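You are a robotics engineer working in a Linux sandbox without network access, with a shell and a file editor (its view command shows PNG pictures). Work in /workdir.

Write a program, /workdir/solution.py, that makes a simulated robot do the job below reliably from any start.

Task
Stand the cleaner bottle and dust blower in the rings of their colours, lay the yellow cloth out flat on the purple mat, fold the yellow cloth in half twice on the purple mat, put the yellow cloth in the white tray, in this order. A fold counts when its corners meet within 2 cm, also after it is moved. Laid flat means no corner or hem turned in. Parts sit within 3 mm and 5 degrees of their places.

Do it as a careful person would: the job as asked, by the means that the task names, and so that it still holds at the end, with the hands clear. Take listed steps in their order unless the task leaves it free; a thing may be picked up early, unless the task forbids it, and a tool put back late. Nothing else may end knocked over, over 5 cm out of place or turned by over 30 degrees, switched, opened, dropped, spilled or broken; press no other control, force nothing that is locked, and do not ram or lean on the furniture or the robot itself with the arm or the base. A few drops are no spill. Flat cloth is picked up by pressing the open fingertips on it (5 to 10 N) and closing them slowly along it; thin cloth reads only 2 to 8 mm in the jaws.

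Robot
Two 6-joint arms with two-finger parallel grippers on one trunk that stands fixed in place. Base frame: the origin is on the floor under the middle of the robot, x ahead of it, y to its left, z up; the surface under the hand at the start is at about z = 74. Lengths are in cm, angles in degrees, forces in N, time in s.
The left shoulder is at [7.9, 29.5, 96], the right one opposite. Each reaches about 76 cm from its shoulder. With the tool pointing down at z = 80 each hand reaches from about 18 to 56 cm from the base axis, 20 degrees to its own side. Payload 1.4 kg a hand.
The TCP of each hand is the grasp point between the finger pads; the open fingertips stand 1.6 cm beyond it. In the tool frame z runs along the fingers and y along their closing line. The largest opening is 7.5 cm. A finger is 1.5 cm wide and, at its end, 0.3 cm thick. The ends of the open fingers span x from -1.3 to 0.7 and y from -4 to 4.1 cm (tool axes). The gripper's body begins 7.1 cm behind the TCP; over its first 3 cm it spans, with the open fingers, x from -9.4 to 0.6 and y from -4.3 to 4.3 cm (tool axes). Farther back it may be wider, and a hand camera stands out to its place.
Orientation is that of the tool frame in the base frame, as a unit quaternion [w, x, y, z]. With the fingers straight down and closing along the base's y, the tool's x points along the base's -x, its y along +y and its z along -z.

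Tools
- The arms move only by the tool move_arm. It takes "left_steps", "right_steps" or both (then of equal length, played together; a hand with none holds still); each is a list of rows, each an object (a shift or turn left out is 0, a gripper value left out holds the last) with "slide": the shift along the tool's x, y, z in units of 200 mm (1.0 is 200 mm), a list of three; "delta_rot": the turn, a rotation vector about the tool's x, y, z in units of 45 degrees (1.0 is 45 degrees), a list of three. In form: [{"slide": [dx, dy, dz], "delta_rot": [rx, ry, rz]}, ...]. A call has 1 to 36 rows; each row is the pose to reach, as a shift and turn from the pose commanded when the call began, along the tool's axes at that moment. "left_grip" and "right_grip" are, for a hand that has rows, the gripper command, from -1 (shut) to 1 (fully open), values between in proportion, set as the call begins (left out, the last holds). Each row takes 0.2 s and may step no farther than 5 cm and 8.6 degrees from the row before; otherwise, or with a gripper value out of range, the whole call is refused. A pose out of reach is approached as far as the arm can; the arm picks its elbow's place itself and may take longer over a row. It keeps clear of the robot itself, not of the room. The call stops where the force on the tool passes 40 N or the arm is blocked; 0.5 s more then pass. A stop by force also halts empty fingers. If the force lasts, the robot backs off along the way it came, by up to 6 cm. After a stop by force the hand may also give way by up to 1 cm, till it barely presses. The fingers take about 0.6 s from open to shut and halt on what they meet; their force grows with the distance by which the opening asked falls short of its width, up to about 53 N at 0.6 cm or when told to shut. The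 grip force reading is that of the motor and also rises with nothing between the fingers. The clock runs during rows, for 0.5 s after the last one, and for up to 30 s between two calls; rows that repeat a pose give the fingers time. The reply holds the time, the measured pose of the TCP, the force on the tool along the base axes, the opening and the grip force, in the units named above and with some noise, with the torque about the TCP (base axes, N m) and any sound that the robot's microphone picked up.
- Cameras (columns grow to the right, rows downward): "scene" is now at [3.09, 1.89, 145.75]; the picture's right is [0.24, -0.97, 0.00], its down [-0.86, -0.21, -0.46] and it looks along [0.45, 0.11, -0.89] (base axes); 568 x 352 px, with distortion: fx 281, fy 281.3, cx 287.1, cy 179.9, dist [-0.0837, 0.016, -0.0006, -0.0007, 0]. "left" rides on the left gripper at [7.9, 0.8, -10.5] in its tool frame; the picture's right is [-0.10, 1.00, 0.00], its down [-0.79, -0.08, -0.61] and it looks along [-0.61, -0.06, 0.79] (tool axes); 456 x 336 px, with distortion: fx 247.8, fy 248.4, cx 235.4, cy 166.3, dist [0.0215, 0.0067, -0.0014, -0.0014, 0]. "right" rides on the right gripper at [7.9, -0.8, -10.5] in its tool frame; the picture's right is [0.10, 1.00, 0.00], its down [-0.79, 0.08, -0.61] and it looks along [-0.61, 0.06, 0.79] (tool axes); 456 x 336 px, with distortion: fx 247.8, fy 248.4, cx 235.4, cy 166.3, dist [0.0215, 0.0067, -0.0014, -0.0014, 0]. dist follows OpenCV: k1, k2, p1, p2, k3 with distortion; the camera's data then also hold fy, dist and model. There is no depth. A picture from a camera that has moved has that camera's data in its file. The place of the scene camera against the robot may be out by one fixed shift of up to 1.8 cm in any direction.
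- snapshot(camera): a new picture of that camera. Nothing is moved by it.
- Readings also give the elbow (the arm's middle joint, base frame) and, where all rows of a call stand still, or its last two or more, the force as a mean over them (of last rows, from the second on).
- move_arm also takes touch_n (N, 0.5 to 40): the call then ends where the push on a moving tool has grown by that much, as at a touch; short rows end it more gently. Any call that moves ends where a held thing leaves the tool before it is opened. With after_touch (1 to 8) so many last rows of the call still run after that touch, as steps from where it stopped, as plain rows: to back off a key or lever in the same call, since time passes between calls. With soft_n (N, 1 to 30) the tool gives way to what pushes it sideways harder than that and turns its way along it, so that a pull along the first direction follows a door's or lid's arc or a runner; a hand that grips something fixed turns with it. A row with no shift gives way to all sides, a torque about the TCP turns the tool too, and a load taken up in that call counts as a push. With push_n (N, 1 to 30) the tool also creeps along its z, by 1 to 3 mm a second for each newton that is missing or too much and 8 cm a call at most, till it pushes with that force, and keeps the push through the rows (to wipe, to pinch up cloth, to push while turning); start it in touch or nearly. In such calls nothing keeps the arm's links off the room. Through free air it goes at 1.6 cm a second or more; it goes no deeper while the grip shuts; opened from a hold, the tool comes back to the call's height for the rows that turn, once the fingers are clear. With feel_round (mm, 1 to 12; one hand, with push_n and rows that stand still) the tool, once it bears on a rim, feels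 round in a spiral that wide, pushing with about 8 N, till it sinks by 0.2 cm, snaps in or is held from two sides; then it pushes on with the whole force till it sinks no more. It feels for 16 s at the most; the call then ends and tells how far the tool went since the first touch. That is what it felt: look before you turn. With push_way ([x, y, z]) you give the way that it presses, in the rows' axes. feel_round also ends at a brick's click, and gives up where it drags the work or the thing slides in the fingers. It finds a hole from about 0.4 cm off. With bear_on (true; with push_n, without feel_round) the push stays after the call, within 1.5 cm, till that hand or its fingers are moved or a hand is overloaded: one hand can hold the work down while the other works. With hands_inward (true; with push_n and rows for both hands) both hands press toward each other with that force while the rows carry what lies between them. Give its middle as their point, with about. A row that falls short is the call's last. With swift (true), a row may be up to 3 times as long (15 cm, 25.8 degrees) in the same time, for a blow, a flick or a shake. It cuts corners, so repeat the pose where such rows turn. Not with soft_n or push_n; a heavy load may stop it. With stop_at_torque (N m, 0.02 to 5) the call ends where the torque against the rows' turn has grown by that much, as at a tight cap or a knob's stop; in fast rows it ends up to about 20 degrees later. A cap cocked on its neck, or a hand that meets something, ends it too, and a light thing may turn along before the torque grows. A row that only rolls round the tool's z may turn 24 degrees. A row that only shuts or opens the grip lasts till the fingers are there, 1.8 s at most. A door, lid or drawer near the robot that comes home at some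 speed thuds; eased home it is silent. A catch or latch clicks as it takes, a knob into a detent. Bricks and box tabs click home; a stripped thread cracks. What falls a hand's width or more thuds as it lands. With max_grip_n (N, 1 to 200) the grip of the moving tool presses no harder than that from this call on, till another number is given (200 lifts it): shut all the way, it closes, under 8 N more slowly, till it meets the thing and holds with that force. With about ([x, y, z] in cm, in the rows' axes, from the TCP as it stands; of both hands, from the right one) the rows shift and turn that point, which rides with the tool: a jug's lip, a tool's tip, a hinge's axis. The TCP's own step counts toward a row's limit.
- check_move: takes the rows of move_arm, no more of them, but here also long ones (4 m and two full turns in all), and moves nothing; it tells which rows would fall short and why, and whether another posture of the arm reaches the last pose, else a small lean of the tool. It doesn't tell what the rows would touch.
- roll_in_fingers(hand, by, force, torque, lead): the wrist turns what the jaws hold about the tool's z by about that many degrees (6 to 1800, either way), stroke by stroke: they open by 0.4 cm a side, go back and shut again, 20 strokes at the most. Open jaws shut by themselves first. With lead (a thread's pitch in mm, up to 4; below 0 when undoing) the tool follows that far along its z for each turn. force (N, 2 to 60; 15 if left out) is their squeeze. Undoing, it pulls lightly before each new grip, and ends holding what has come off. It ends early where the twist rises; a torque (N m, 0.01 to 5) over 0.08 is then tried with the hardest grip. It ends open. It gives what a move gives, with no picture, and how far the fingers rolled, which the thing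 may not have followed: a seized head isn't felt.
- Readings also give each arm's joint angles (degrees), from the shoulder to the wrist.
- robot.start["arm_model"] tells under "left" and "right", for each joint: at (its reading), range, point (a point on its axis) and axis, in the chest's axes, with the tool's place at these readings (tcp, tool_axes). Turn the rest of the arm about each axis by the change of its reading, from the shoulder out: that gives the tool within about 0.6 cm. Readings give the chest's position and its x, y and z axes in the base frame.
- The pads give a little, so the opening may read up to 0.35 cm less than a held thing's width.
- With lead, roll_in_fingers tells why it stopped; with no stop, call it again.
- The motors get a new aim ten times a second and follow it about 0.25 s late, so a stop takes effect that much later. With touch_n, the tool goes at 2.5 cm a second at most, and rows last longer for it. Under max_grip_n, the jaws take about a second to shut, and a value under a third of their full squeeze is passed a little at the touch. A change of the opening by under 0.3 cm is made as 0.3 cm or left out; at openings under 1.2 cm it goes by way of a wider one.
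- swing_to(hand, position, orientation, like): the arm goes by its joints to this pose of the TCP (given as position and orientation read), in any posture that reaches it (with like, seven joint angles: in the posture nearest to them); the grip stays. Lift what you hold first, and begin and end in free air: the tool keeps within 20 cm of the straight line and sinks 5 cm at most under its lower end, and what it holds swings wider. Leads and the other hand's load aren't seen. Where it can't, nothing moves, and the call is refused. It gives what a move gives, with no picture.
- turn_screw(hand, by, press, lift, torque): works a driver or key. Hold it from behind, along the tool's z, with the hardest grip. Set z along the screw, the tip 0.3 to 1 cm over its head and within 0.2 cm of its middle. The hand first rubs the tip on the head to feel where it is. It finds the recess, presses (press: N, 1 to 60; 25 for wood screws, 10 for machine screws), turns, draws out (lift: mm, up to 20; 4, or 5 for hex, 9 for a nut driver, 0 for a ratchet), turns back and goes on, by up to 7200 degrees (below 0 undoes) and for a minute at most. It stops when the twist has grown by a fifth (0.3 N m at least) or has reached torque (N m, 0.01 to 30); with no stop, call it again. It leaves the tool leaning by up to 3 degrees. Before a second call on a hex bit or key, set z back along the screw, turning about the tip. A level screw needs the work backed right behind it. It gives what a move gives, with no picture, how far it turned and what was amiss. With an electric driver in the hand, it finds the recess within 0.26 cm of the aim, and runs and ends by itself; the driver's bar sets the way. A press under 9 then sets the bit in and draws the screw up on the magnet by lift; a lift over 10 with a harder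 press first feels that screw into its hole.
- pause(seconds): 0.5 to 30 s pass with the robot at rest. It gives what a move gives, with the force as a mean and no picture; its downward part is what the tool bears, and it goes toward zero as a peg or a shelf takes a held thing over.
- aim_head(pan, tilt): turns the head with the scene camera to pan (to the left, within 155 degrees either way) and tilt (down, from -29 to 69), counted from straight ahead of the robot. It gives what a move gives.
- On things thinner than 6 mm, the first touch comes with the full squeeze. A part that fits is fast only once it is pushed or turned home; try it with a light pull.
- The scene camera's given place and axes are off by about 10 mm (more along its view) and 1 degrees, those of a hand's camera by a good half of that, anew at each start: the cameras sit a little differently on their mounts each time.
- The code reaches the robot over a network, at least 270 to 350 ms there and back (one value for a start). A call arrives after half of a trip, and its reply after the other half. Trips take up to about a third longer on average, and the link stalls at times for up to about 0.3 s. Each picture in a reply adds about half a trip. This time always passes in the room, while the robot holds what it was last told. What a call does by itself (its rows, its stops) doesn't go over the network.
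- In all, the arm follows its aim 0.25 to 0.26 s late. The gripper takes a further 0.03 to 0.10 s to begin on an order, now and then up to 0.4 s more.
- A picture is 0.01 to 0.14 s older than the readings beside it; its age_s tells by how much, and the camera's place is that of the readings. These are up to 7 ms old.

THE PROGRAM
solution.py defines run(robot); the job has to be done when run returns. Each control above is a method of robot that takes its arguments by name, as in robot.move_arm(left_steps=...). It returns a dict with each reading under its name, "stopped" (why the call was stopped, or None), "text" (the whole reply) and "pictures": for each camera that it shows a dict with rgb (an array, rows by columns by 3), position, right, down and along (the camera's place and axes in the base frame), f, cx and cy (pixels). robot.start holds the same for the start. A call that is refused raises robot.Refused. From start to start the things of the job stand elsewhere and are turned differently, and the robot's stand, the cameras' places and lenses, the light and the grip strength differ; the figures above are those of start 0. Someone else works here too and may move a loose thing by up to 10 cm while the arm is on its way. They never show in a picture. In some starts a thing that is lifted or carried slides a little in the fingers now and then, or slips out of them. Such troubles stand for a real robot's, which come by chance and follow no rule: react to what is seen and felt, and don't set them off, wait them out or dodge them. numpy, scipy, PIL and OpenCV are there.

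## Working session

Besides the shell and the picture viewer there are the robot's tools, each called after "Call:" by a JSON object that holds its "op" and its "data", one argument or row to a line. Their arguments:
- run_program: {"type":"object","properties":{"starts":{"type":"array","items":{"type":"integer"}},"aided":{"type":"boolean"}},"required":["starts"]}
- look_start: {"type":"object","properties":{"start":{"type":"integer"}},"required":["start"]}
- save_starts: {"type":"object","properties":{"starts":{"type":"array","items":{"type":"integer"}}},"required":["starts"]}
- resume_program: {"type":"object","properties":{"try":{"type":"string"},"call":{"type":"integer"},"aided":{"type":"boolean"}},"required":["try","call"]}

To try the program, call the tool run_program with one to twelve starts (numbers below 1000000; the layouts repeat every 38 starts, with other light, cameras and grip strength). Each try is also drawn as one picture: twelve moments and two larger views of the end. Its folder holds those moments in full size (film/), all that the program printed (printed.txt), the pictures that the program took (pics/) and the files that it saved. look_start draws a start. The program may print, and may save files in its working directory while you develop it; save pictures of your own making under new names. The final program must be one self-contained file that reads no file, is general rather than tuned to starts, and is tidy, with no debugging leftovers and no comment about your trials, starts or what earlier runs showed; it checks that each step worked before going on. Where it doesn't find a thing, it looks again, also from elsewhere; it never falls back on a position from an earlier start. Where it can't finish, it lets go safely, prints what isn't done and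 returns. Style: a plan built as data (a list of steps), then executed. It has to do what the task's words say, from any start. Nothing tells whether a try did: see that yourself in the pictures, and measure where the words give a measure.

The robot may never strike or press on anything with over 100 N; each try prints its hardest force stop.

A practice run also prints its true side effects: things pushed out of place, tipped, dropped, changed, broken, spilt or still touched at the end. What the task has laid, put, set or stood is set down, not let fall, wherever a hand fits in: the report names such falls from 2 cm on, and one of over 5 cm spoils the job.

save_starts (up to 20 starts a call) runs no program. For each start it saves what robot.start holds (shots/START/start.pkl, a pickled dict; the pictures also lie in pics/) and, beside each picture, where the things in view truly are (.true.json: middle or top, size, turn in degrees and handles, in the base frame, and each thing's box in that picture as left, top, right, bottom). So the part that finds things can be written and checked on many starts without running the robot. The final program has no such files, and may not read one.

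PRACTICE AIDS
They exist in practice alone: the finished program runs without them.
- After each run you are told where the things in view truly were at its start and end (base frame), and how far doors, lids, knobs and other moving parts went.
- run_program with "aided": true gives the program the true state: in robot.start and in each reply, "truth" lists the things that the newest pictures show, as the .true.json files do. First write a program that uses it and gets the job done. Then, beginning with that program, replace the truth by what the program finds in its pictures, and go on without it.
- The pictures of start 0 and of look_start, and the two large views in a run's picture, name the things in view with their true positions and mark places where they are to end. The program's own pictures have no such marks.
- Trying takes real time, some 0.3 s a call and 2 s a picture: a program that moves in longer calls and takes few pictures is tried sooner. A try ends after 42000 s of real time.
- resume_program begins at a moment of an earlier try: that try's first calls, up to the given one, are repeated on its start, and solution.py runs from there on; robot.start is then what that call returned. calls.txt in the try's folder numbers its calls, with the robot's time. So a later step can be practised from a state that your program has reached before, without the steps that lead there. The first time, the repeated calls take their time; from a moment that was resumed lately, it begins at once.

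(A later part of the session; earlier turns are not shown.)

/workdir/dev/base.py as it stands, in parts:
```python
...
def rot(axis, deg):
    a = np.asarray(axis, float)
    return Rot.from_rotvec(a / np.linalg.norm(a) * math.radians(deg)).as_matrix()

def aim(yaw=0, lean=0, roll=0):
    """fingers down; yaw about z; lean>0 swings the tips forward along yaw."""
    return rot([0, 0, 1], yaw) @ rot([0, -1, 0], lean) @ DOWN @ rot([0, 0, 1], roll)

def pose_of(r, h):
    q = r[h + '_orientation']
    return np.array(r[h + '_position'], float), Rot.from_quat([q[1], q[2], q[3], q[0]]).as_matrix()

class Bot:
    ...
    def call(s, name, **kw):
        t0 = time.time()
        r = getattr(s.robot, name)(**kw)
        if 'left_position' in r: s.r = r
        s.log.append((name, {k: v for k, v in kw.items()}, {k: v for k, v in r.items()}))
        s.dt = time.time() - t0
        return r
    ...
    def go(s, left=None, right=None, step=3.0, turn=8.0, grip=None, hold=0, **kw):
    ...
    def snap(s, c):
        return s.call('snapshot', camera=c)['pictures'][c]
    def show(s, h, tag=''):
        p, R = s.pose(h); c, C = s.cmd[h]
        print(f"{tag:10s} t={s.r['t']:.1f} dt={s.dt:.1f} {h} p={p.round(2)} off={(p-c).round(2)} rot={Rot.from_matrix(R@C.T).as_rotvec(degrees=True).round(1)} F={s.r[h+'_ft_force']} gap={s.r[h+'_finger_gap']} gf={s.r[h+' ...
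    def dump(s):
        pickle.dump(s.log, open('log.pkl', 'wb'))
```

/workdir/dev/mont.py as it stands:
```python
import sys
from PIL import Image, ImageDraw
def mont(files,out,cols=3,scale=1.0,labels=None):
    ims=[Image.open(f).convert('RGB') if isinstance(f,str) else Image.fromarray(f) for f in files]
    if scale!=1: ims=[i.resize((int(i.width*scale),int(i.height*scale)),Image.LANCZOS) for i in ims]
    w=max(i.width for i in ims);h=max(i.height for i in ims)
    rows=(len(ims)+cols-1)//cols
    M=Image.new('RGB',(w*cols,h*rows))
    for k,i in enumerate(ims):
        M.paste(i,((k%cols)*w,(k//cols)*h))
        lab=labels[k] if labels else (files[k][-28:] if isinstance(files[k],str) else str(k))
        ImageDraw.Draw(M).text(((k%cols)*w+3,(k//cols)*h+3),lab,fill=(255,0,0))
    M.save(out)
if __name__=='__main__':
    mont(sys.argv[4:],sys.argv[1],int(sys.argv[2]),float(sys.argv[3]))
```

View /workdir/view/a.png

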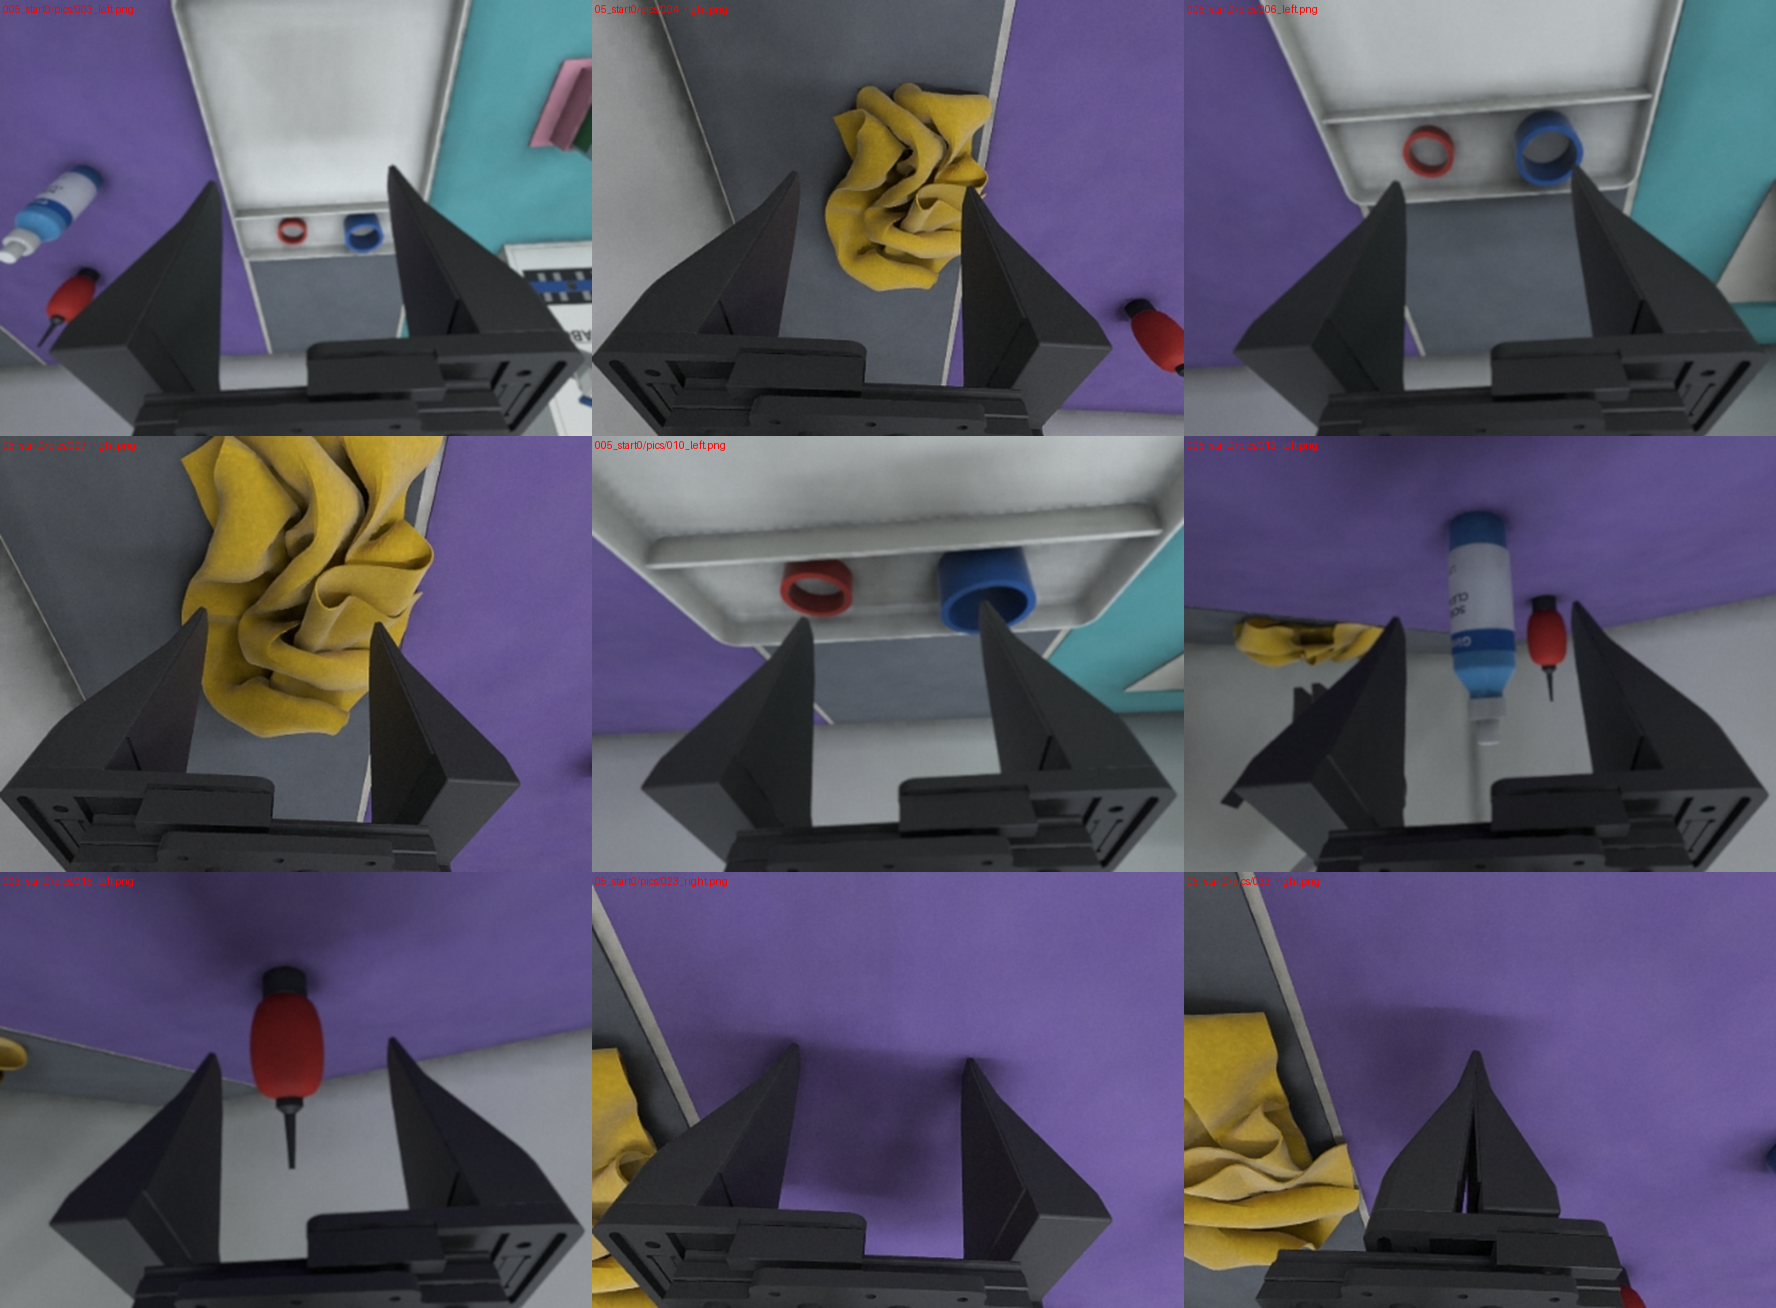

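View /workdir/runs/005_start0/film.png

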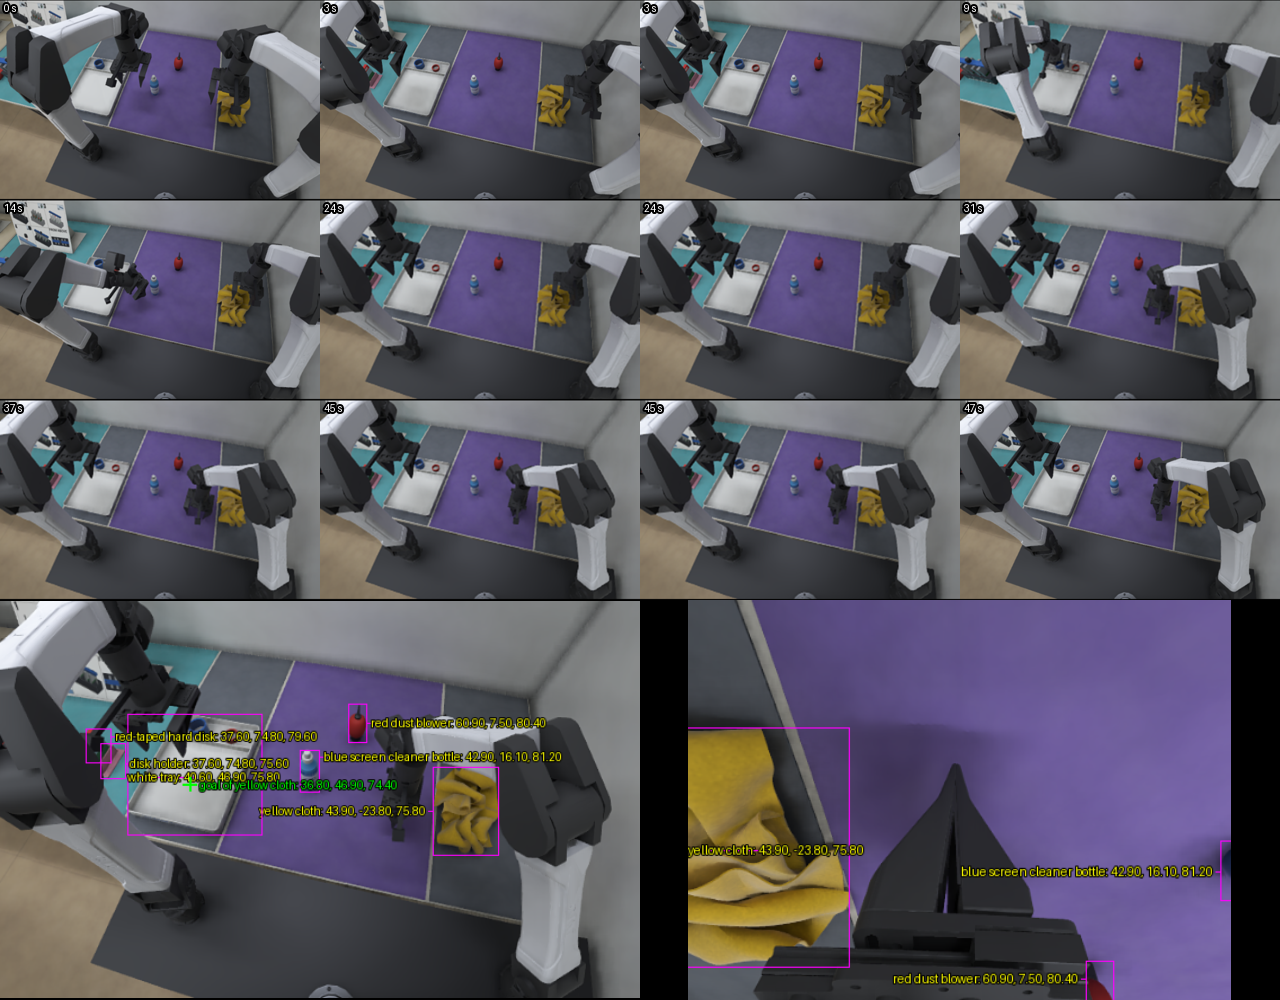

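```bash
cd /workdir; cat > dev/kin.py <<'EOF'
class Kin:
    """Closed-form kinematics of one arm, measured off the arm model."""
    def __init__(s, model, chest, hand):
        s.m = model; s.chest = np.array(chest, float); s.hand = hand
        P = np.array(model['point'], float) + s.chest; A = np.array(model['axis'], float)
        s.use = [0, 1, 3, 4, 5, 6]
        s.P = P[s.use]; s.A = A[s.use] / np.linalg.norm(A[s.use], axis=1)[:, None]
        s.at = np.array(model['at'], float)[s.use]; s.lim = np.array(model['range'], float)[s.use]
        s.tcp = np.array(model['tcp'], float) + s.chest
        s.R0 = Rot.from_matrix(np.array(model['tool_axes'], float).T).as_matrix()
    def fk(s, q, full=False):
        R = np.eye(3); t = np.zeros(3); pts = []; axs = []
        for p, a, d in zip(s.P, s.A, np.asarray(q) - s.at):
            pts.append(R @ p + t); axs.append(R @ a)
            Q = rot(a, d); t = R @ (p - Q @ p) + t; R = R @ Q
        if full: return R @ s.tcp + t, R @ s.R0, np.array(pts), np.array(axs)
        return R @ s.tcp + t, R @ s.R0
    def ik(s, p, R, q0=None):
        q = np.array(s.at if q0 is None else q0, float)
        for _ in range(40):
            c, C, pts, axs = s.fk(q, True)
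            e = np.r_[p - c, 20 * Rot.from_matrix(R @ C.T).as_rotvec()]
            if np.linalg.norm(e) < 0.02: return q
            J = np.vstack([np.cross(axs, c - pts).T, 20 * axs.T])
            d = np.degrees(np.linalg.solve(J.T @ J + 0.5 * np.eye(6), J.T @ e))
            q = np.clip(q + d * min(1, 25 / np.abs(d).max()), s.lim[:, 0], s.lim[:, 1])
        return None
EOF
cat > dev/t.py <<'EOF'
exec(open('dev/base.py').read()); exec(open('dev/kin.py').read())
d=pickle.load(open('shots/0/start.pkl','rb'))
K={h:Kin(d['arm_model'][h],d['chest position'],h) for h in ('left','right')}
log=pickle.load(open('runs/005_start0/log.pkl','rb'))
for n,kw,r in log:
    if 'left_position' in r:
        for h in K:
            q=np.array(r[h+'_joint angles'])[K[h].use]
            p,R=K[h].fk(q); P,Q=pose_of(r,h)
            print(h,(p-P).round(2),Rot.from_matrix(R@Q.T).as_rotvec(degrees=True).round(1),end=' | ')
        print()
for h in K:
    p,R,pts,axs=K[h].fk([0,0,90,90,90,0],True); print(h,p.round(2),R.round(3),pts.round(2),axs.round(3),sep='\n')
k=K['left']
for z in (75.6,85,95,105,115,125):
    for lean in (-30,-15,0,15,30,45,60,90):
        ok=[x for x in range(10,90,1) if k.ik(np.array([x,30,z]),aim(0,lean),[0,30,90,50,90,0]) is not None]
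        print(z,lean,(ok[0],ok[-1]) if ok else None,end=' ; ')
    print()
EOF
python3 dev/t.py
```

```text
left [0.01 0.   0.02] [ 0.  -0.1 -0. ] | right [ 0.06 -0.    0.03] [-0.  -0.1  0.1] | 
left [ 0.01 -0.04 -0.02] [-0.1  0.1  0. ] | right [ 0.   -0.01  0.03] [-0.  -0.   0.1] | 
left [ 0.02 -0.03 -0.04] [ 0.   0.1 -0. ] | right [-0.02 -0.01  0.03] [-0.  -0.   0.1] | 
left [-0.03 -0.01 -0.01] [-0.   0.1  0.1] | right [ 0.03 -0.01  0.06] [-0.  -0.   0.1] | 
left [ 0.02 -0.01  0.01] [-0.1 -0.   0. ] | right [ 0.   -0.01  0.01] [-0.   0.1  0.1] | 
left [0.01 0.02 0.01] [ 0. -0.  0.] | right [-0.01 -0.02  0.02] [-0.   0.1  0.1] | 
left [0.05 0.   0.03] [ 0.  -0.1  0.1] | right [-0.02 -0.03 -0.02] [-0.1  0.1 -0. ] | 
left [0.05 0.   0.02] [ 0.  -0.   0.1] | right [ 0.   -0.02 -0.02] [-0.1 -0.1 -0. ] | 
left [0.03 0.01 0.03] [ 0.  -0.   0.1] | right [0.05 0.01 0.01] [-0.1 -0.2 -0.1] | 
left [0.03 0.01 0.03] [ 0.  -0.   0.1] | right [ 0.03 -0.02 -0.01] [-0.2 -0.   0. ] | 
left [0.03 0.01 0.03] [ 0.  -0.   0.1] | right [0.06 0.02 0.02] [ 0.1 -0.1  0. ] | 
left [0.03 0.01 0.03] [ 0.  -0.   0.1] | right [0.01 0.01 0.03] [0.1 0.1 0. ] | 
left [0.03 0.01 0.03] [ 0.  -0.   0.1] | right [ 0.03 -0.02  0.01] [-0.1 -0.1 -0. ] | 
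left [0.03 0.01 0.03] [ 0.  -0.   0.1] | right [0.02 0.02 0.02] [0. 0. 0.] | 
left
[ 28.11  30.   104.38]
[[-1.  0. -0.]
 [ 0.  1. -0.]
 [ 0. -0. -1.]]
[[  6.01  30.    91.92]
 [  8.02  29.99  96.01]
 [  8.01  30.   122.41]
 [ 32.51  29.99 128.41]
 [ 36.47  29.99 121.  ]
 [ 32.51  30.   117.48]]
[[ 0.  0. -1.]
 [ 0.  1.  0.]
 [ 0.  1.  0.]
 [ 0.  1.  0.]
 [ 1. -0. -0.]
 [ 0.  0.  1.]]
right
[ 28.11 -30.   104.38]
[[-1. -0.  0.]
 [-0.  1. -0.]
 [-0. -0. -1.]]
[[  6.01 -30.    91.92]
 [  8.01 -30.    96.01]
 [  8.01 -30.   122.41]
 [ 32.51 -30.   128.41]
 [ 36.46 -29.99 121.02]
 [ 32.51 -30.   117.48]]
[[ 0.  0.  1.]
 [-0.  1.  0.]
 [-0.  1.  0.]
 [-0.  1. -0.]
 [-1. -0. -0.]
 [ 0. -0. -1.]]
75.6 -30 (10, 41) ; 75.6 -15 (10, 48) ; 75.6 0 (12, 55) ; 75.6 15 (18, 61) ; 75.6 30 (25, 67) ; 75.6 45 (31, 73) ; 75.6 60 (38, 78) ; 75.6 90 (64, 81) ; 
85 -30 (10, 37) ; 85 -15 (10, 46) ; 85 0 (10, 53) ; 85 15 (10, 59) ; 85 30 (13, 66) ; 85 45 (20, 72) ; 85 60 (34, 78) ; 85 90 (59, 83) ; 
95 -30 (10, 23) ; 95 -15 (10, 36) ; 95 0 (10, 47) ; 95 15 (10, 56) ; 95 30 (10, 62) ; 95 45 (13, 69) ; 95 60 (22, 76) ; 95 90 (40, 83) ; 
105 -30 None ; 105 -15 None ; 105 0 None ; 105 15 (18, 47) ; 105 30 (14, 56) ; 105 45 (11, 64) ; 105 60 (10, 71) ; 105 90 (28, 81) ; 
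115 -30 None ; 115 -15 None ; 115 0 None ; 115 15 None ; 115 30 (28, 42) ; 115 45 (17, 55) ; 115 60 (11, 64) ; 115 90 (18, 78) ; 
125 -30 None ; 125 -15 None ; 125 0 None ; 125 15 None ; 125 30 None ; 125 45 None ; 125 60 (19, 52) ; 125 90 (10, 71) ; 
```

```bash
cd /workdir; cat > dev/e2.py <<'EOF'
def cloth(b):
    for t in b.log[-1][2].get('truth', []):
        if 'cloth' in t['name']:
            print('   cloth', {k: v for k, v in t.items() if k not in ('name', 'box')}); return t
def run(robot):
    b = Bot(robot)
    try:
        b.go(left=([28, 42, 100], aim(0)), right=([44, -24, 86], aim(0, 15)))
        b.go(right=([44, -24, 76.8], aim(0, 15)), step=1.5); b.show('right')
        b.go(right=b.cmd['right'], hold=4, grip=-1); b.show('right', 'shut')
        b.snap('right'); cloth(b)
        b.go(right=[([44, -24, 92], aim(0, 25))], step=2); b.show('right', 'up')
        b.snap('scene'); cloth(b)
        b.go(right=[([44, -18, 106], aim(10, 50)), ([42, -10, 118], aim(20, 80))], step=2, hold=4); b.show('right', 'up')
        b.snap('scene'); cloth(b); b.snap('right')
        b.call('aim_head', pan=-10, tilt=45)
        b.snap('scene'); cloth(b)
        b.go(left=([30, 14, 98], aim(-55, 50))); b.show('left'); b.snap('left'); cloth(b)
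        b.go(left=([28, 42, 100], aim(0)))
        b.call('aim_head', pan=0, tilt=62)
        b.go(right=[([50, -8, 110], aim(20, 60)), ([45, -8, 95], aim(20, 30)), ([30, -8, 80], aim(20, 10)), ([26, -8, 78], aim(20, 10))], step=2); b.show('right', 'laid')
        b.snap('scene'); cloth(b)
        b.go(right=b.cmd['right'], hold=3, grip=1)
        b.go(right=[([26, -8, 90], aim(20, 10)), ([26, -35, 100], aim(0, 0))]); b.show('right', 'off')
        b.snap('scene'); cloth(b)
    finally:
        b.dump()
EOF
cat dev/base.py dev/e2.py > solution.py
```

```text
(no output)
```

Call:
{"op": "run_program", "data": {
  "starts": [0],
  "aided": true
}}

```text
start 0: the program ran to its end; ended at 44 s after 20 calls; force stops 0; side effects: none; picture: runs/006_start0/film.png
truly, at the start (base frame, cm): blue screen cleaner bottle middle [42.9, 16.1, 81.2], turned -69.0 degrees; red dust blower middle [60.9, 7.5, 80.4], turned 2.0 degrees; yellow cloth middle [43.9, -23.8, 75.8], its own corners [[37.6, -19.3, 74.1], [36.0, -30.8, 74.1], [51.3, -24.1, 74.1], [43.5, -15.6, 74.5]], 25% lying open; purple mat top [54.6, 8.6, 74.0], turned -90.0 degrees; white tray top [36.8, 46.9, 74.4], turned -90.0 degrees; white tray middle [40.6, 46.9, 75.8], turned -90.0 degrees
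truly, at the end (base frame, cm): blue screen cleaner bottle middle [42.9, 16.1, 81.2], turned -69.0 degrees; red dust blower middle [60.9, 7.5, 80.4], turned 2.0 degrees; yellow cloth middle [32.0, -10.1, 75.6], its own corners [[40.4, -8.1, 74.1], [41.1, -15.5, 74.6], [47.4, -12.0, 74.7], [27.9, -4.6, 74.1]], 22% lying open; purple mat top [54.6, 8.6, 74.0], turned -90.0 degrees; white tray top [36.8, 46.9, 74.4], turned -90.0 degrees; white tray middle [40.6, 46.9, 75.8], turned -90.0 degrees; red-taped hard disk middle [37.6, 74.8, 79.6], turned -90.0 degrees; disk holder middle [37.6, 74.8, 75.6], turned -90.0 degrees
 right p=[ 44.   -23.87  91.79] off=[ 0.    0.13 -0.21] rot=[0.4 0.4 0.2] F=[-0.8, -1.1, -2.1] gap=0.44 gf=6.2 q=[9.7, 13.4, 0.0, 104.7, 37.6, 93.7, 8.8]
   cloth {'centre': [44.2, -24.5, 84.4], 'corners': [[53.5, -31.3, 77.9], [53.0, -21.6, 82.4], [36.7, -19.0, 74.6], [33.2, -30.4, 82.8]], 'top_z': 93.3, 'own_corners': [[37.9, -19.7, 74.1], [39.1, -30.5, 74.1], [53.2, -25.7, 75.1], [43.9, -18.8, 84.6]], 'lies_open': 0.16}
up         t=19.5 dt=20.6 right p=[ 41.9  -10.07 117.75] off=[-0.1  -0.07 -0.25] rot=[-0.   0.9  0.1] F=[1.1, 1.8, 2.0] gap=0.44 gf=6.5 q=[34.3, -17.7, 0.0, 108.8, 10.1, 103.9, 3.0]
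   cloth {'centre': [45.3, -9.2, 109.5], 'corners': [[51.8, -5.8, 106.5], [45.5, -1.7, 115.1], [36.9, -13.3, 101.9], [48.7, -15.4, 103.1]], 'top_z': 120.1, 'own_corners': [[47.7, -5.4, 96.0], [47.5, -9.1, 94.8], [51.2, -8.0, 100.3], [42.9, -5.1, 111.1]], 'lies_open': 0.1}
   cloth {'centre': [45.3, -9.2, 109.5], 'corners': [[51.8, -5.8, 106.4], [45.5, -1.7, 115.1], [36.8, -13.5, 101.9], [48.7, -15.4, 103.1]], 'top_z': 120.1, 'own_corners': [[47.7, -5.4, 96.0], [47.4, -9.1, 94.8], [51.2, -8.0, 100.3], [42.9, -5.1, 111.1]], 'lies_open': 0.1}
           t=25.3 dt=13.3 left p=[30.   14.09 98.05] off=[0.   0.09 0.05] rot=[0.2 0.2 0.2] F=[1.1, -0.6, 1.5] gap=7.5 gf=0.1 q=[23.1, -28.1, 0.0, 136.2, 26.8, 66.4, -21.6]
   cloth {'centre': [45.3, -9.2, 109.5], 'corners': [[51.8, -5.8, 106.5], [45.5, -1.7, 115.1], [36.8, -13.5, 102.0], [48.7, -15.4, 103.2]], 'top_z': 120.2, 'own_corners': [[47.7, -5.4, 96.0], [47.4, -9.1, 94.8], [51.2, -8.0, 100.3], [42.9, -5.1, 111.1]], 'lies_open': 0.1}
laid       t=36.7 dt=29.1 right p=[26.22 -7.89 78.16] off=[0.22 0.11 0.16] rot=[ 0.3 -0.3  0.1] F=[2.1, 2.3, -0.5] gap=0.44 gf=6.8 q=[46.4, 22.4, 0.0, 126.3, 22.0, 94.5, 25.9]
   cloth {'centre': [32.1, -10.1, 75.6], 'corners': [[47.3, -12.2, 74.7], [33.8, -1.7, 74.8], [23.2, -9.3, 76.7], [39.7, -18.7, 75.6]], 'top_z': 79.6, 'own_corners': [[40.4, -8.1, 74.1], [41.1, -15.5, 74.6], [47.3, -12.2, 74.7], [27.8, -4.5, 74.1]], 'lies_open': 0.21}
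off        t=42.9 dt=4.9 right p=[ 26.13 -35.04 100.07] off=[ 0.13 -0.04  0.07] rot=[-0.2 -0.2 -0.2] F=[-1.0, -0.2, -0.1] gap=7.5 gf=0.1 q=[-11.5, -4.8, 0.0, 104.5, 80.1, 90.2, -11.4]
   cloth {'centre': [32.0, -10.1, 75.6], 'corners': [[47.4, -12.0, 74.7], [34.0, -1.4, 74.1], [23.2, -15.0, 76.3], [39.8, -18.8, 75.5]], 'top_z': 80.6, 'own_corners': [[40.4, -8.1, 74.1], [41.1, -15.5, 74.6], [47.4, -12.0, 74.7], [27.9, -4.6, 74.1]], 'lies_open': 0.22}
```

```bash
cd /workdir; P=runs/006_start0/pics; ls $P/*.png; head -5 runs/006_start0/printed.txt | cut -c1-250; python3 dev/mont.py view/a.png 3 1.0 $(ls $P/*.png | tail -n +4)
```

```text
runs/006_start0/pics/000_left.png
runs/006_start0/pics/000_right.png
runs/006_start0/pics/000_scene.png
runs/006_start0/pics/005_right.png
runs/006_start0/pics/007_scene.png
runs/006_start0/pics/009_scene.png
runs/006_start0/pics/010_right.png
runs/006_start0/pics/012_scene.png
runs/006_start0/pics/014_left.png
runs/006_start0/pics/020_scene.png
runs/006_start0/pics/024_scene.png
           t=4.5 dt=2.8 right p=[ 43.95 -23.95  76.98] off=[-0.05  0.05  0.18] rot=[ 0.1  0.1 -0.5] F=[0.2, -0.2, 1.8] gap=7.5 gf=0.0 q=[9.1, 35.2, 0.0, 108.7, 21.4, 92.4, 9.1]
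shut       t=11.2 dt=19.7 right p=[ 43.91 -23.98  76.88] off=[-0.09  0.02  0.08] rot=[ 0.   0.1 -0.1] F=[-0.1, -0.1, 1.0] gap=0.46 gf=8.2 q=[9.0, 35.3, 0.0, 108.8, 21.2, 92.4, 8.8]
   cloth {'centre': [43.8, -24.1, 75.6], 'corners': [[55.6, -20.1, 75.6], [34.3, -17.3, 75.2], [33.5, -28.0, 74.7], [52.8, -30.3, 76.0]], 'top_z': 79.4, 'own_corners': [[37.6, -19.3, 74.1], [36.0, -30.9, 74.1], [51.3, -24.1, 74.1], [42.2, -18.2, 74.6
up         t=14.2 dt=11.3 right p=[ 44.   -23.87  91.79] off=[ 0.    0.13 -0.21] rot=[0.4 0.4 0.2] F=[-0.8, -1.1, -2.1] gap=0.44 gf=6.2 q=[9.7, 13.4, 0.0, 104.7, 37.6, 93.7, 8.8]
   cloth {'centre': [44.2, -24.5, 84.4], 'corners': [[53.5, -31.3, 77.9], [53.0, -21.6, 82.4], [36.7, -19.0, 74.6], [33.2, -30.4, 82.8]], 'top_z': 93.3, 'own_corners': [[37.9, -19.7, 74.1], [39.1, -30.5, 74.1], [53.2, -25.7, 75.1], [43.9, -18.8, 84.6
```

View /workdir/view/a.png

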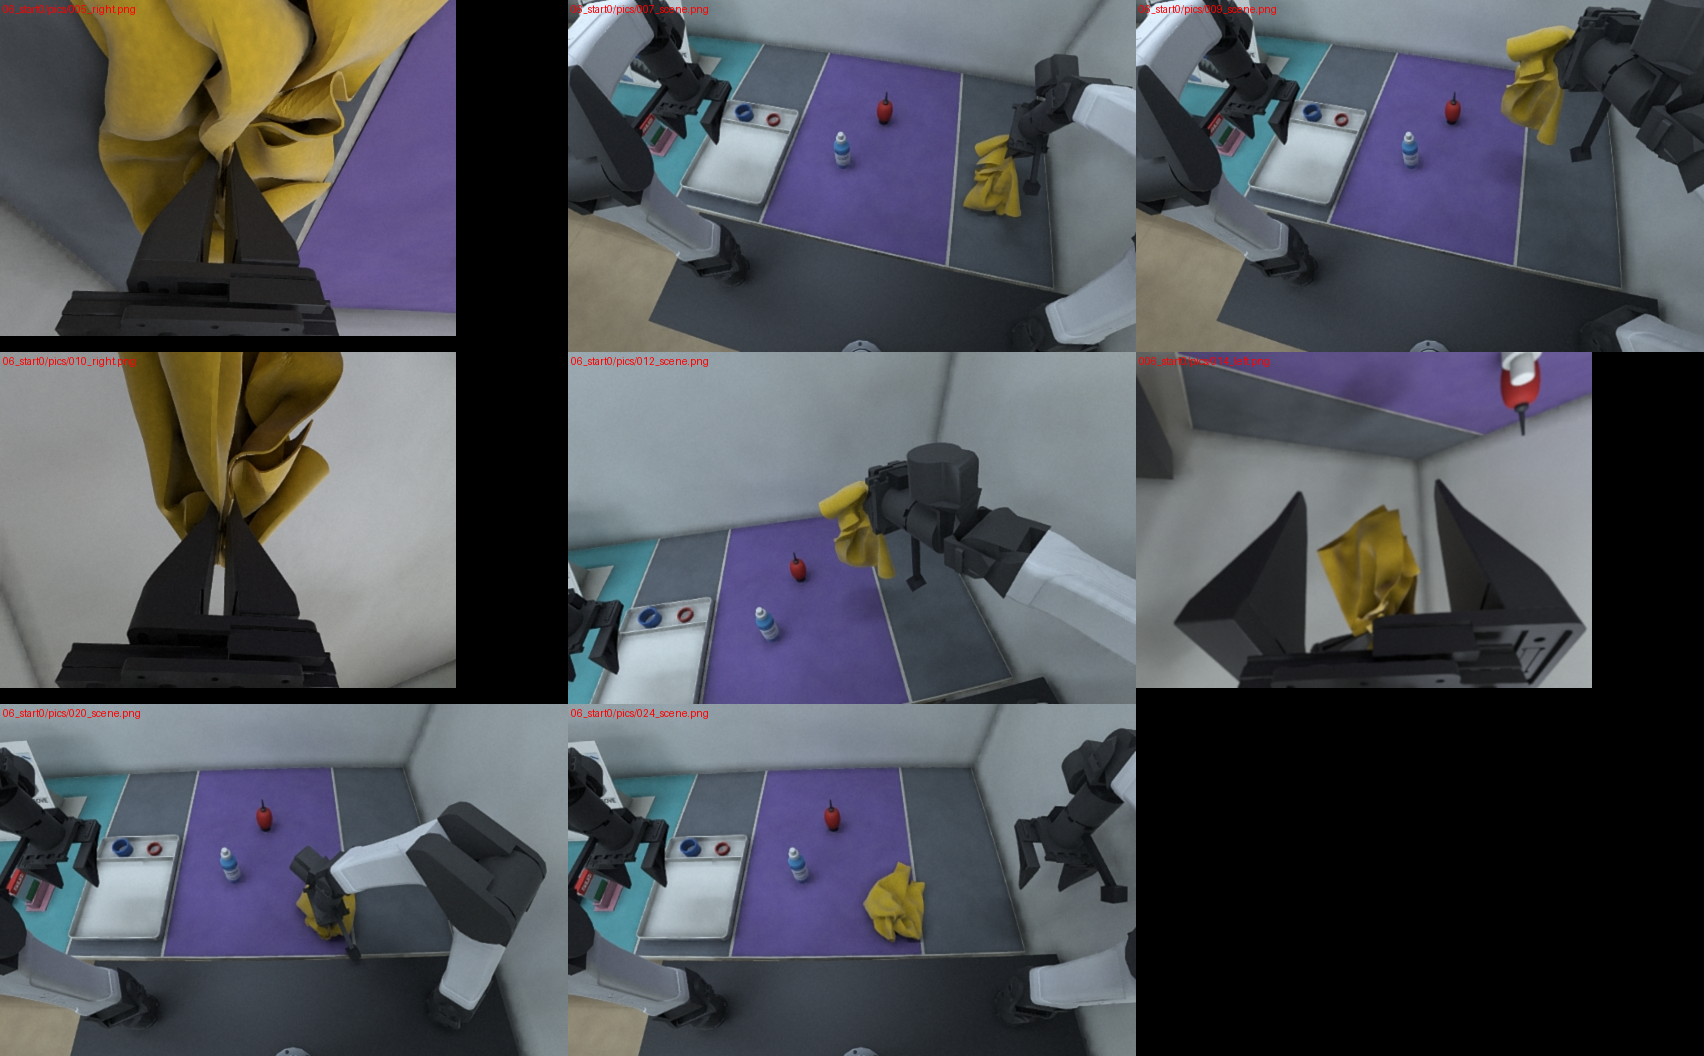

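```bash
cd /workdir; cat runs/006_start0/calls.txt; python3 - <<'EOF'
import pickle
log=pickle.load(open('runs/006_start0/log.pkl','rb'))
for i in (2,):
    print(log[i][1]); print(log[i][2]['text'])
print(set(k for l in log for k in l[2]))
EOF
```

```text
1 2.3 s move_arm
2 4.5 s move_arm
3 11.2 s move_arm
4 11.6 s snapshot
5 14.2 s move_arm
6 14.5 s snapshot
7 19.5 s move_arm
8 19.8 s snapshot
9 20.3 s snapshot
10 22.0 s aim_head
11 22.3 s snapshot
12 25.3 s move_arm
13 25.7 s snapshot
14 28.8 s move_arm
15 30.3 s aim_head
16 36.7 s move_arm
17 37.0 s snapshot
18 39.2 s move_arm
19 42.9 s move_arm
20 43.2 s snapshot
{'right_steps': [{'slide': [0.0, 0.0, 0.0], 'delta_rot': [0.0, 0.0, 0.0]}, {'slide': [0.0, 0.0, 0.0], 'delta_rot': [0.0, 0.0, 0.0]}, {'slide': [0.0, 0.0, 0.0], 'delta_rot': [0.0, 0.0, 0.0]}, {'slide': [0.0, 0.0, 0.0], 'delta_rot': [0.0, 0.0, 0.0]}, {'slide': [0.0, 0.0, 0.0], 'delta_rot': [0.0, 0.0, 0.0]}], 'right_grip': -1}
t: 11.2
left_position: [28.2, 42.18, 99.85]
left_orientation: [0.002, -0.002, 1.0, 0.003]
left_ft_force: [-1.0, -0.9, -0.5]
left_mean force: [-1.36, -0.8, -0.71]
left_ft_torque: [0.06, 0.02, 0.0]
left_finger_gap: 7.5
left_finger_force: 0.1
left_joint angles: [-24.5, 4.2, 0.0, 96.0, 79.5, 90.2, -24.3]
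left_elbow: [9.6, 31.59, 122.3]
right_position: [43.91, -23.98, 76.88]
right_orientation: [0.13, 0.001, 0.992, 0.0]
right_ft_force: [-0.1, -0.1, 1.0]
right_mean force: [-0.04, 0.1, 1.55]
right_ft_torque: [0.01, 0.07, 0.0]
right_finger_gap: 0.46
right_finger_force: 8.2
right_joint angles: [9.0, 35.3, 0.0, 108.8, 21.2, 92.4, 8.8]
right_elbow: [22.98, -27.3, 117.49]
right joints allow a turn about the tool's z of: [110.0, -130.0]
chest position: [0.01, 0.0, 96.01]
chest axes: [[1.0, 0.0, 0.0], [0.0, 1.0, 0.0], [0.0, 0.0, 1.0]]
head pan, tilt: [13.8, 62.4]
{'left_orientation', 'left_mean force', 'right_ft_force', 'truth', 'right_joint angles', 'pictures', 'chest position', "left joints allow a turn about the tool's z of", 'right_elbow', 'left_finger_force', 'left_elbow', 'text', 'taken', 'left_ft_force', 'left_finger_gap', 'right_ft_torque', "right joints allow a turn about the tool's z of", 'right_mean force', 'left_ft_torque', 't', 'left_joint angles', 'right_orientation', 'head pan, tilt', 'right_position', 'right_finger_gap', 'left_position', 'right_finger_force', 'stopped', 'chest axes'}
```

```bash
cd /workdir; cat > dev/cam.py <<'EOF'
class View:
    """One picture with its camera: projects points and casts rays, in the base frame."""
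    def __init__(s, pic):
        s.rgb = np.asarray(pic['rgb']); s.p = np.array(pic['position'], float)
        s.R = Rot.from_matrix(np.array([pic['right'], pic['down'], pic['along']], float).T).as_matrix()
        s.K = np.array([[pic['f'], 0, pic['cx']], [0, pic.get('fy', pic['f']), pic['cy']], [0, 0, 1.0]])
        s.dist = np.array(pic.get('dist', np.zeros(5)), float)
    def project(s, P):
        c = (np.asarray(P, float) - s.p) @ s.R
        z = np.maximum(c[..., 2], 1e-3); x = c[..., 0] / z; y = c[..., 1] / z
        r2 = np.minimum(x * x + y * y, 2.5); k1, k2, p1, p2, k3 = s.dist[:5]
        g = 1 + r2 * (k1 + r2 * (k2 + r2 * k3))
        u = x * g + 2 * p1 * x * y + p2 * (r2 + 2 * x * x); v = y * g + p1 * (r2 + 2 * y * y) + 2 * p2 * x * y
        return np.stack([u * s.K[0, 0] + s.K[0, 2], v * s.K[1, 1] + s.K[1, 2]], -1)
    def rays(s, uv):
        uv = np.asarray(uv, float)
        n = cv2.undistortPointsIter(uv.reshape(-1, 1, 2), s.K, s.dist, None, None, (cv2.TERM_CRITERIA_COUNT, 12, 0)).reshape(-1, 2)
        d = np.c_[n, np.ones(len(n))] @ s.R.T
        return (d / np.linalg.norm(d, axis=1)[:, None]).reshape(uv.shape[:-1] + (3,))
    def on_plane(s, uv, z):
        d = s.rays(uv)
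        return s.p + d * ((z - s.p[2]) / np.minimum(d[..., 2:], -1e-3))
    def sample(s, P, img=None):
        uv = s.project(P).astype(np.float32)
        return cv2.remap(s.rgb if img is None else img, uv[..., 0], uv[..., 1], cv2.INTER_LINEAR)
EOF
cat > dev/lib.py <<'EOF'
import sys,json,glob,os
sys.path.insert(0,'/workdir/dev')
for f in ('base','kin','cam'): exec(open(f'/workdir/dev/{f}.py').read())
from mont import mont
from PIL import Image
def start(s):
    d=pickle.load(open(f'/workdir/shots/{s}/start.pkl','rb')); T={}
    for c in ['scene','left','right']:
        for t in json.load(open(f'/workdir/shots/{s}/pics/000_{c}.true.json'))['things']:
            T[t['name'].split()[-1]+('_top' if 'top' in t else '')]=t
    return d,T
def loadpic(f):
    p=json.load(open(f[:-4]+'.json')); p['rgb']=np.array(Image.open(f).convert('RGB')); return p
EOF
cat > dev/t.py <<'EOF'
exec(open('dev/lib.py').read())
ims=[]
for s in (1,6,7,9,15,16):
    d,T=start(s); v=View(d['pictures']['scene']); m=np.array(T['mat_top']['top'])
    X,Y=np.meshgrid(np.arange(40,-40,-.2),np.arange(60,-60,-.2),indexing='ij')
    P=np.stack([X+m[0],Y+m[1],0*X+74],-1); im=v.sample(P)
    f=lambda x,y:(int((60-y)/.2),int((40-x)/.2))
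    cv2.rectangle(im,f(34.6,24.6),f(-34.6,-24.6),(255,255,0),1)
    ims.append(im)
mont(ims,'view/a.png',3)
EOF
python3 dev/t.py
```

```text
(no output)
```

View /workdir/view/a.png

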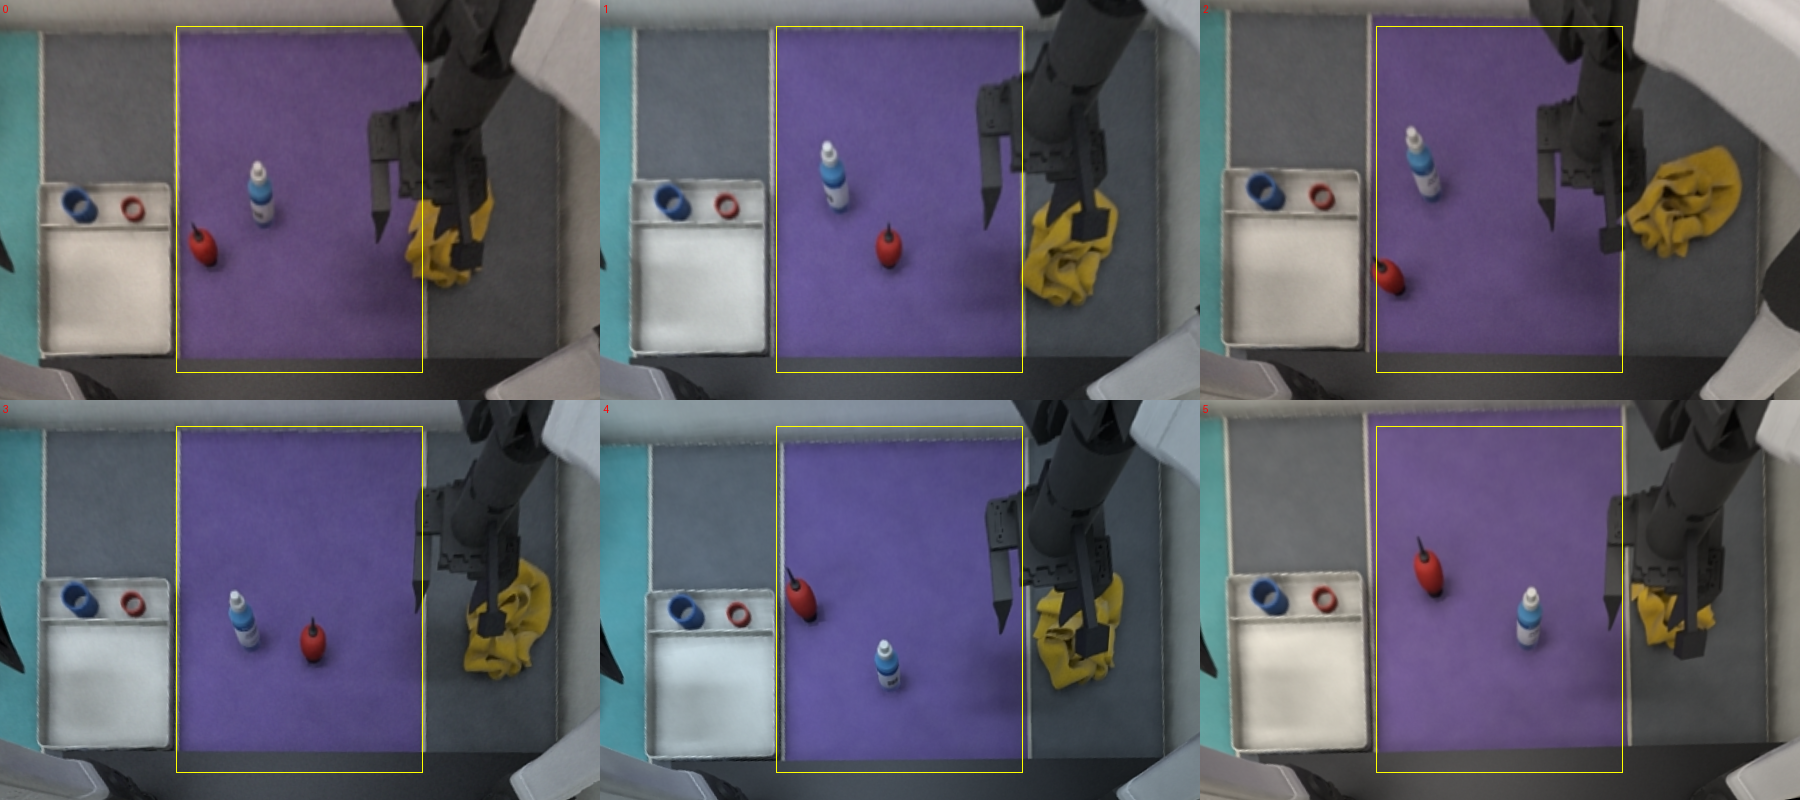

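```bash
cd /workdir; cat > dev/e3.py <<'EOF'
def truth(b, key, top=False):
    for n, kw, r in b.log[::-1] + [(0, 0, b.robot.start)]:
        for t in r.get('truth', []):
            if key in t['name'] and ('top' in t) == top: return t
def run(robot):
    b = Bot(robot)
    try:
        c = np.array(truth(b, 'tray')['centre']); ring = c + [12.2, 0, 0]; ring[2] = 0
        b.go(left=([30, 42, 100], aim(0)), right=([28, -36, 100], aim(0)))
        b.snap('scene')
        for dx, dy, z, yaw, lean, roll in [(-4, 0, 97, 10, 0, 0), (-2, 0, 90, 10, 0, 0), (0, 0, 85, 10, 0, 0), (0, 0, 82, 10, 0, 0), (0, 5, 85, 10, 0, 0), (0, -5, 85, 10, 0, 0),
                  (-4, 0, 85, 10, -12, 0), (0, 0, 85, 10, 15, 0), (0, 0, 92, 10, 15, 0), (0, 0, 85, 10, 30, 0), (-5, 0, 85, 10, 30, 0), (0, 0, 85, 40, 15, 0), (0, 0, 85, -25, 15, 0), (-1, 0, 85, -70, 0, 0), (0, 0, 85, 10, 0, 0)]:
            b.go(left=(ring + [dx, dy, z], aim(yaw, lean, roll)), step=4, hold=1); b.snap('left')
    finally:
        b.dump()
EOF
cat dev/base.py dev/e3.py > solution.py
```

```text
(no output)
```

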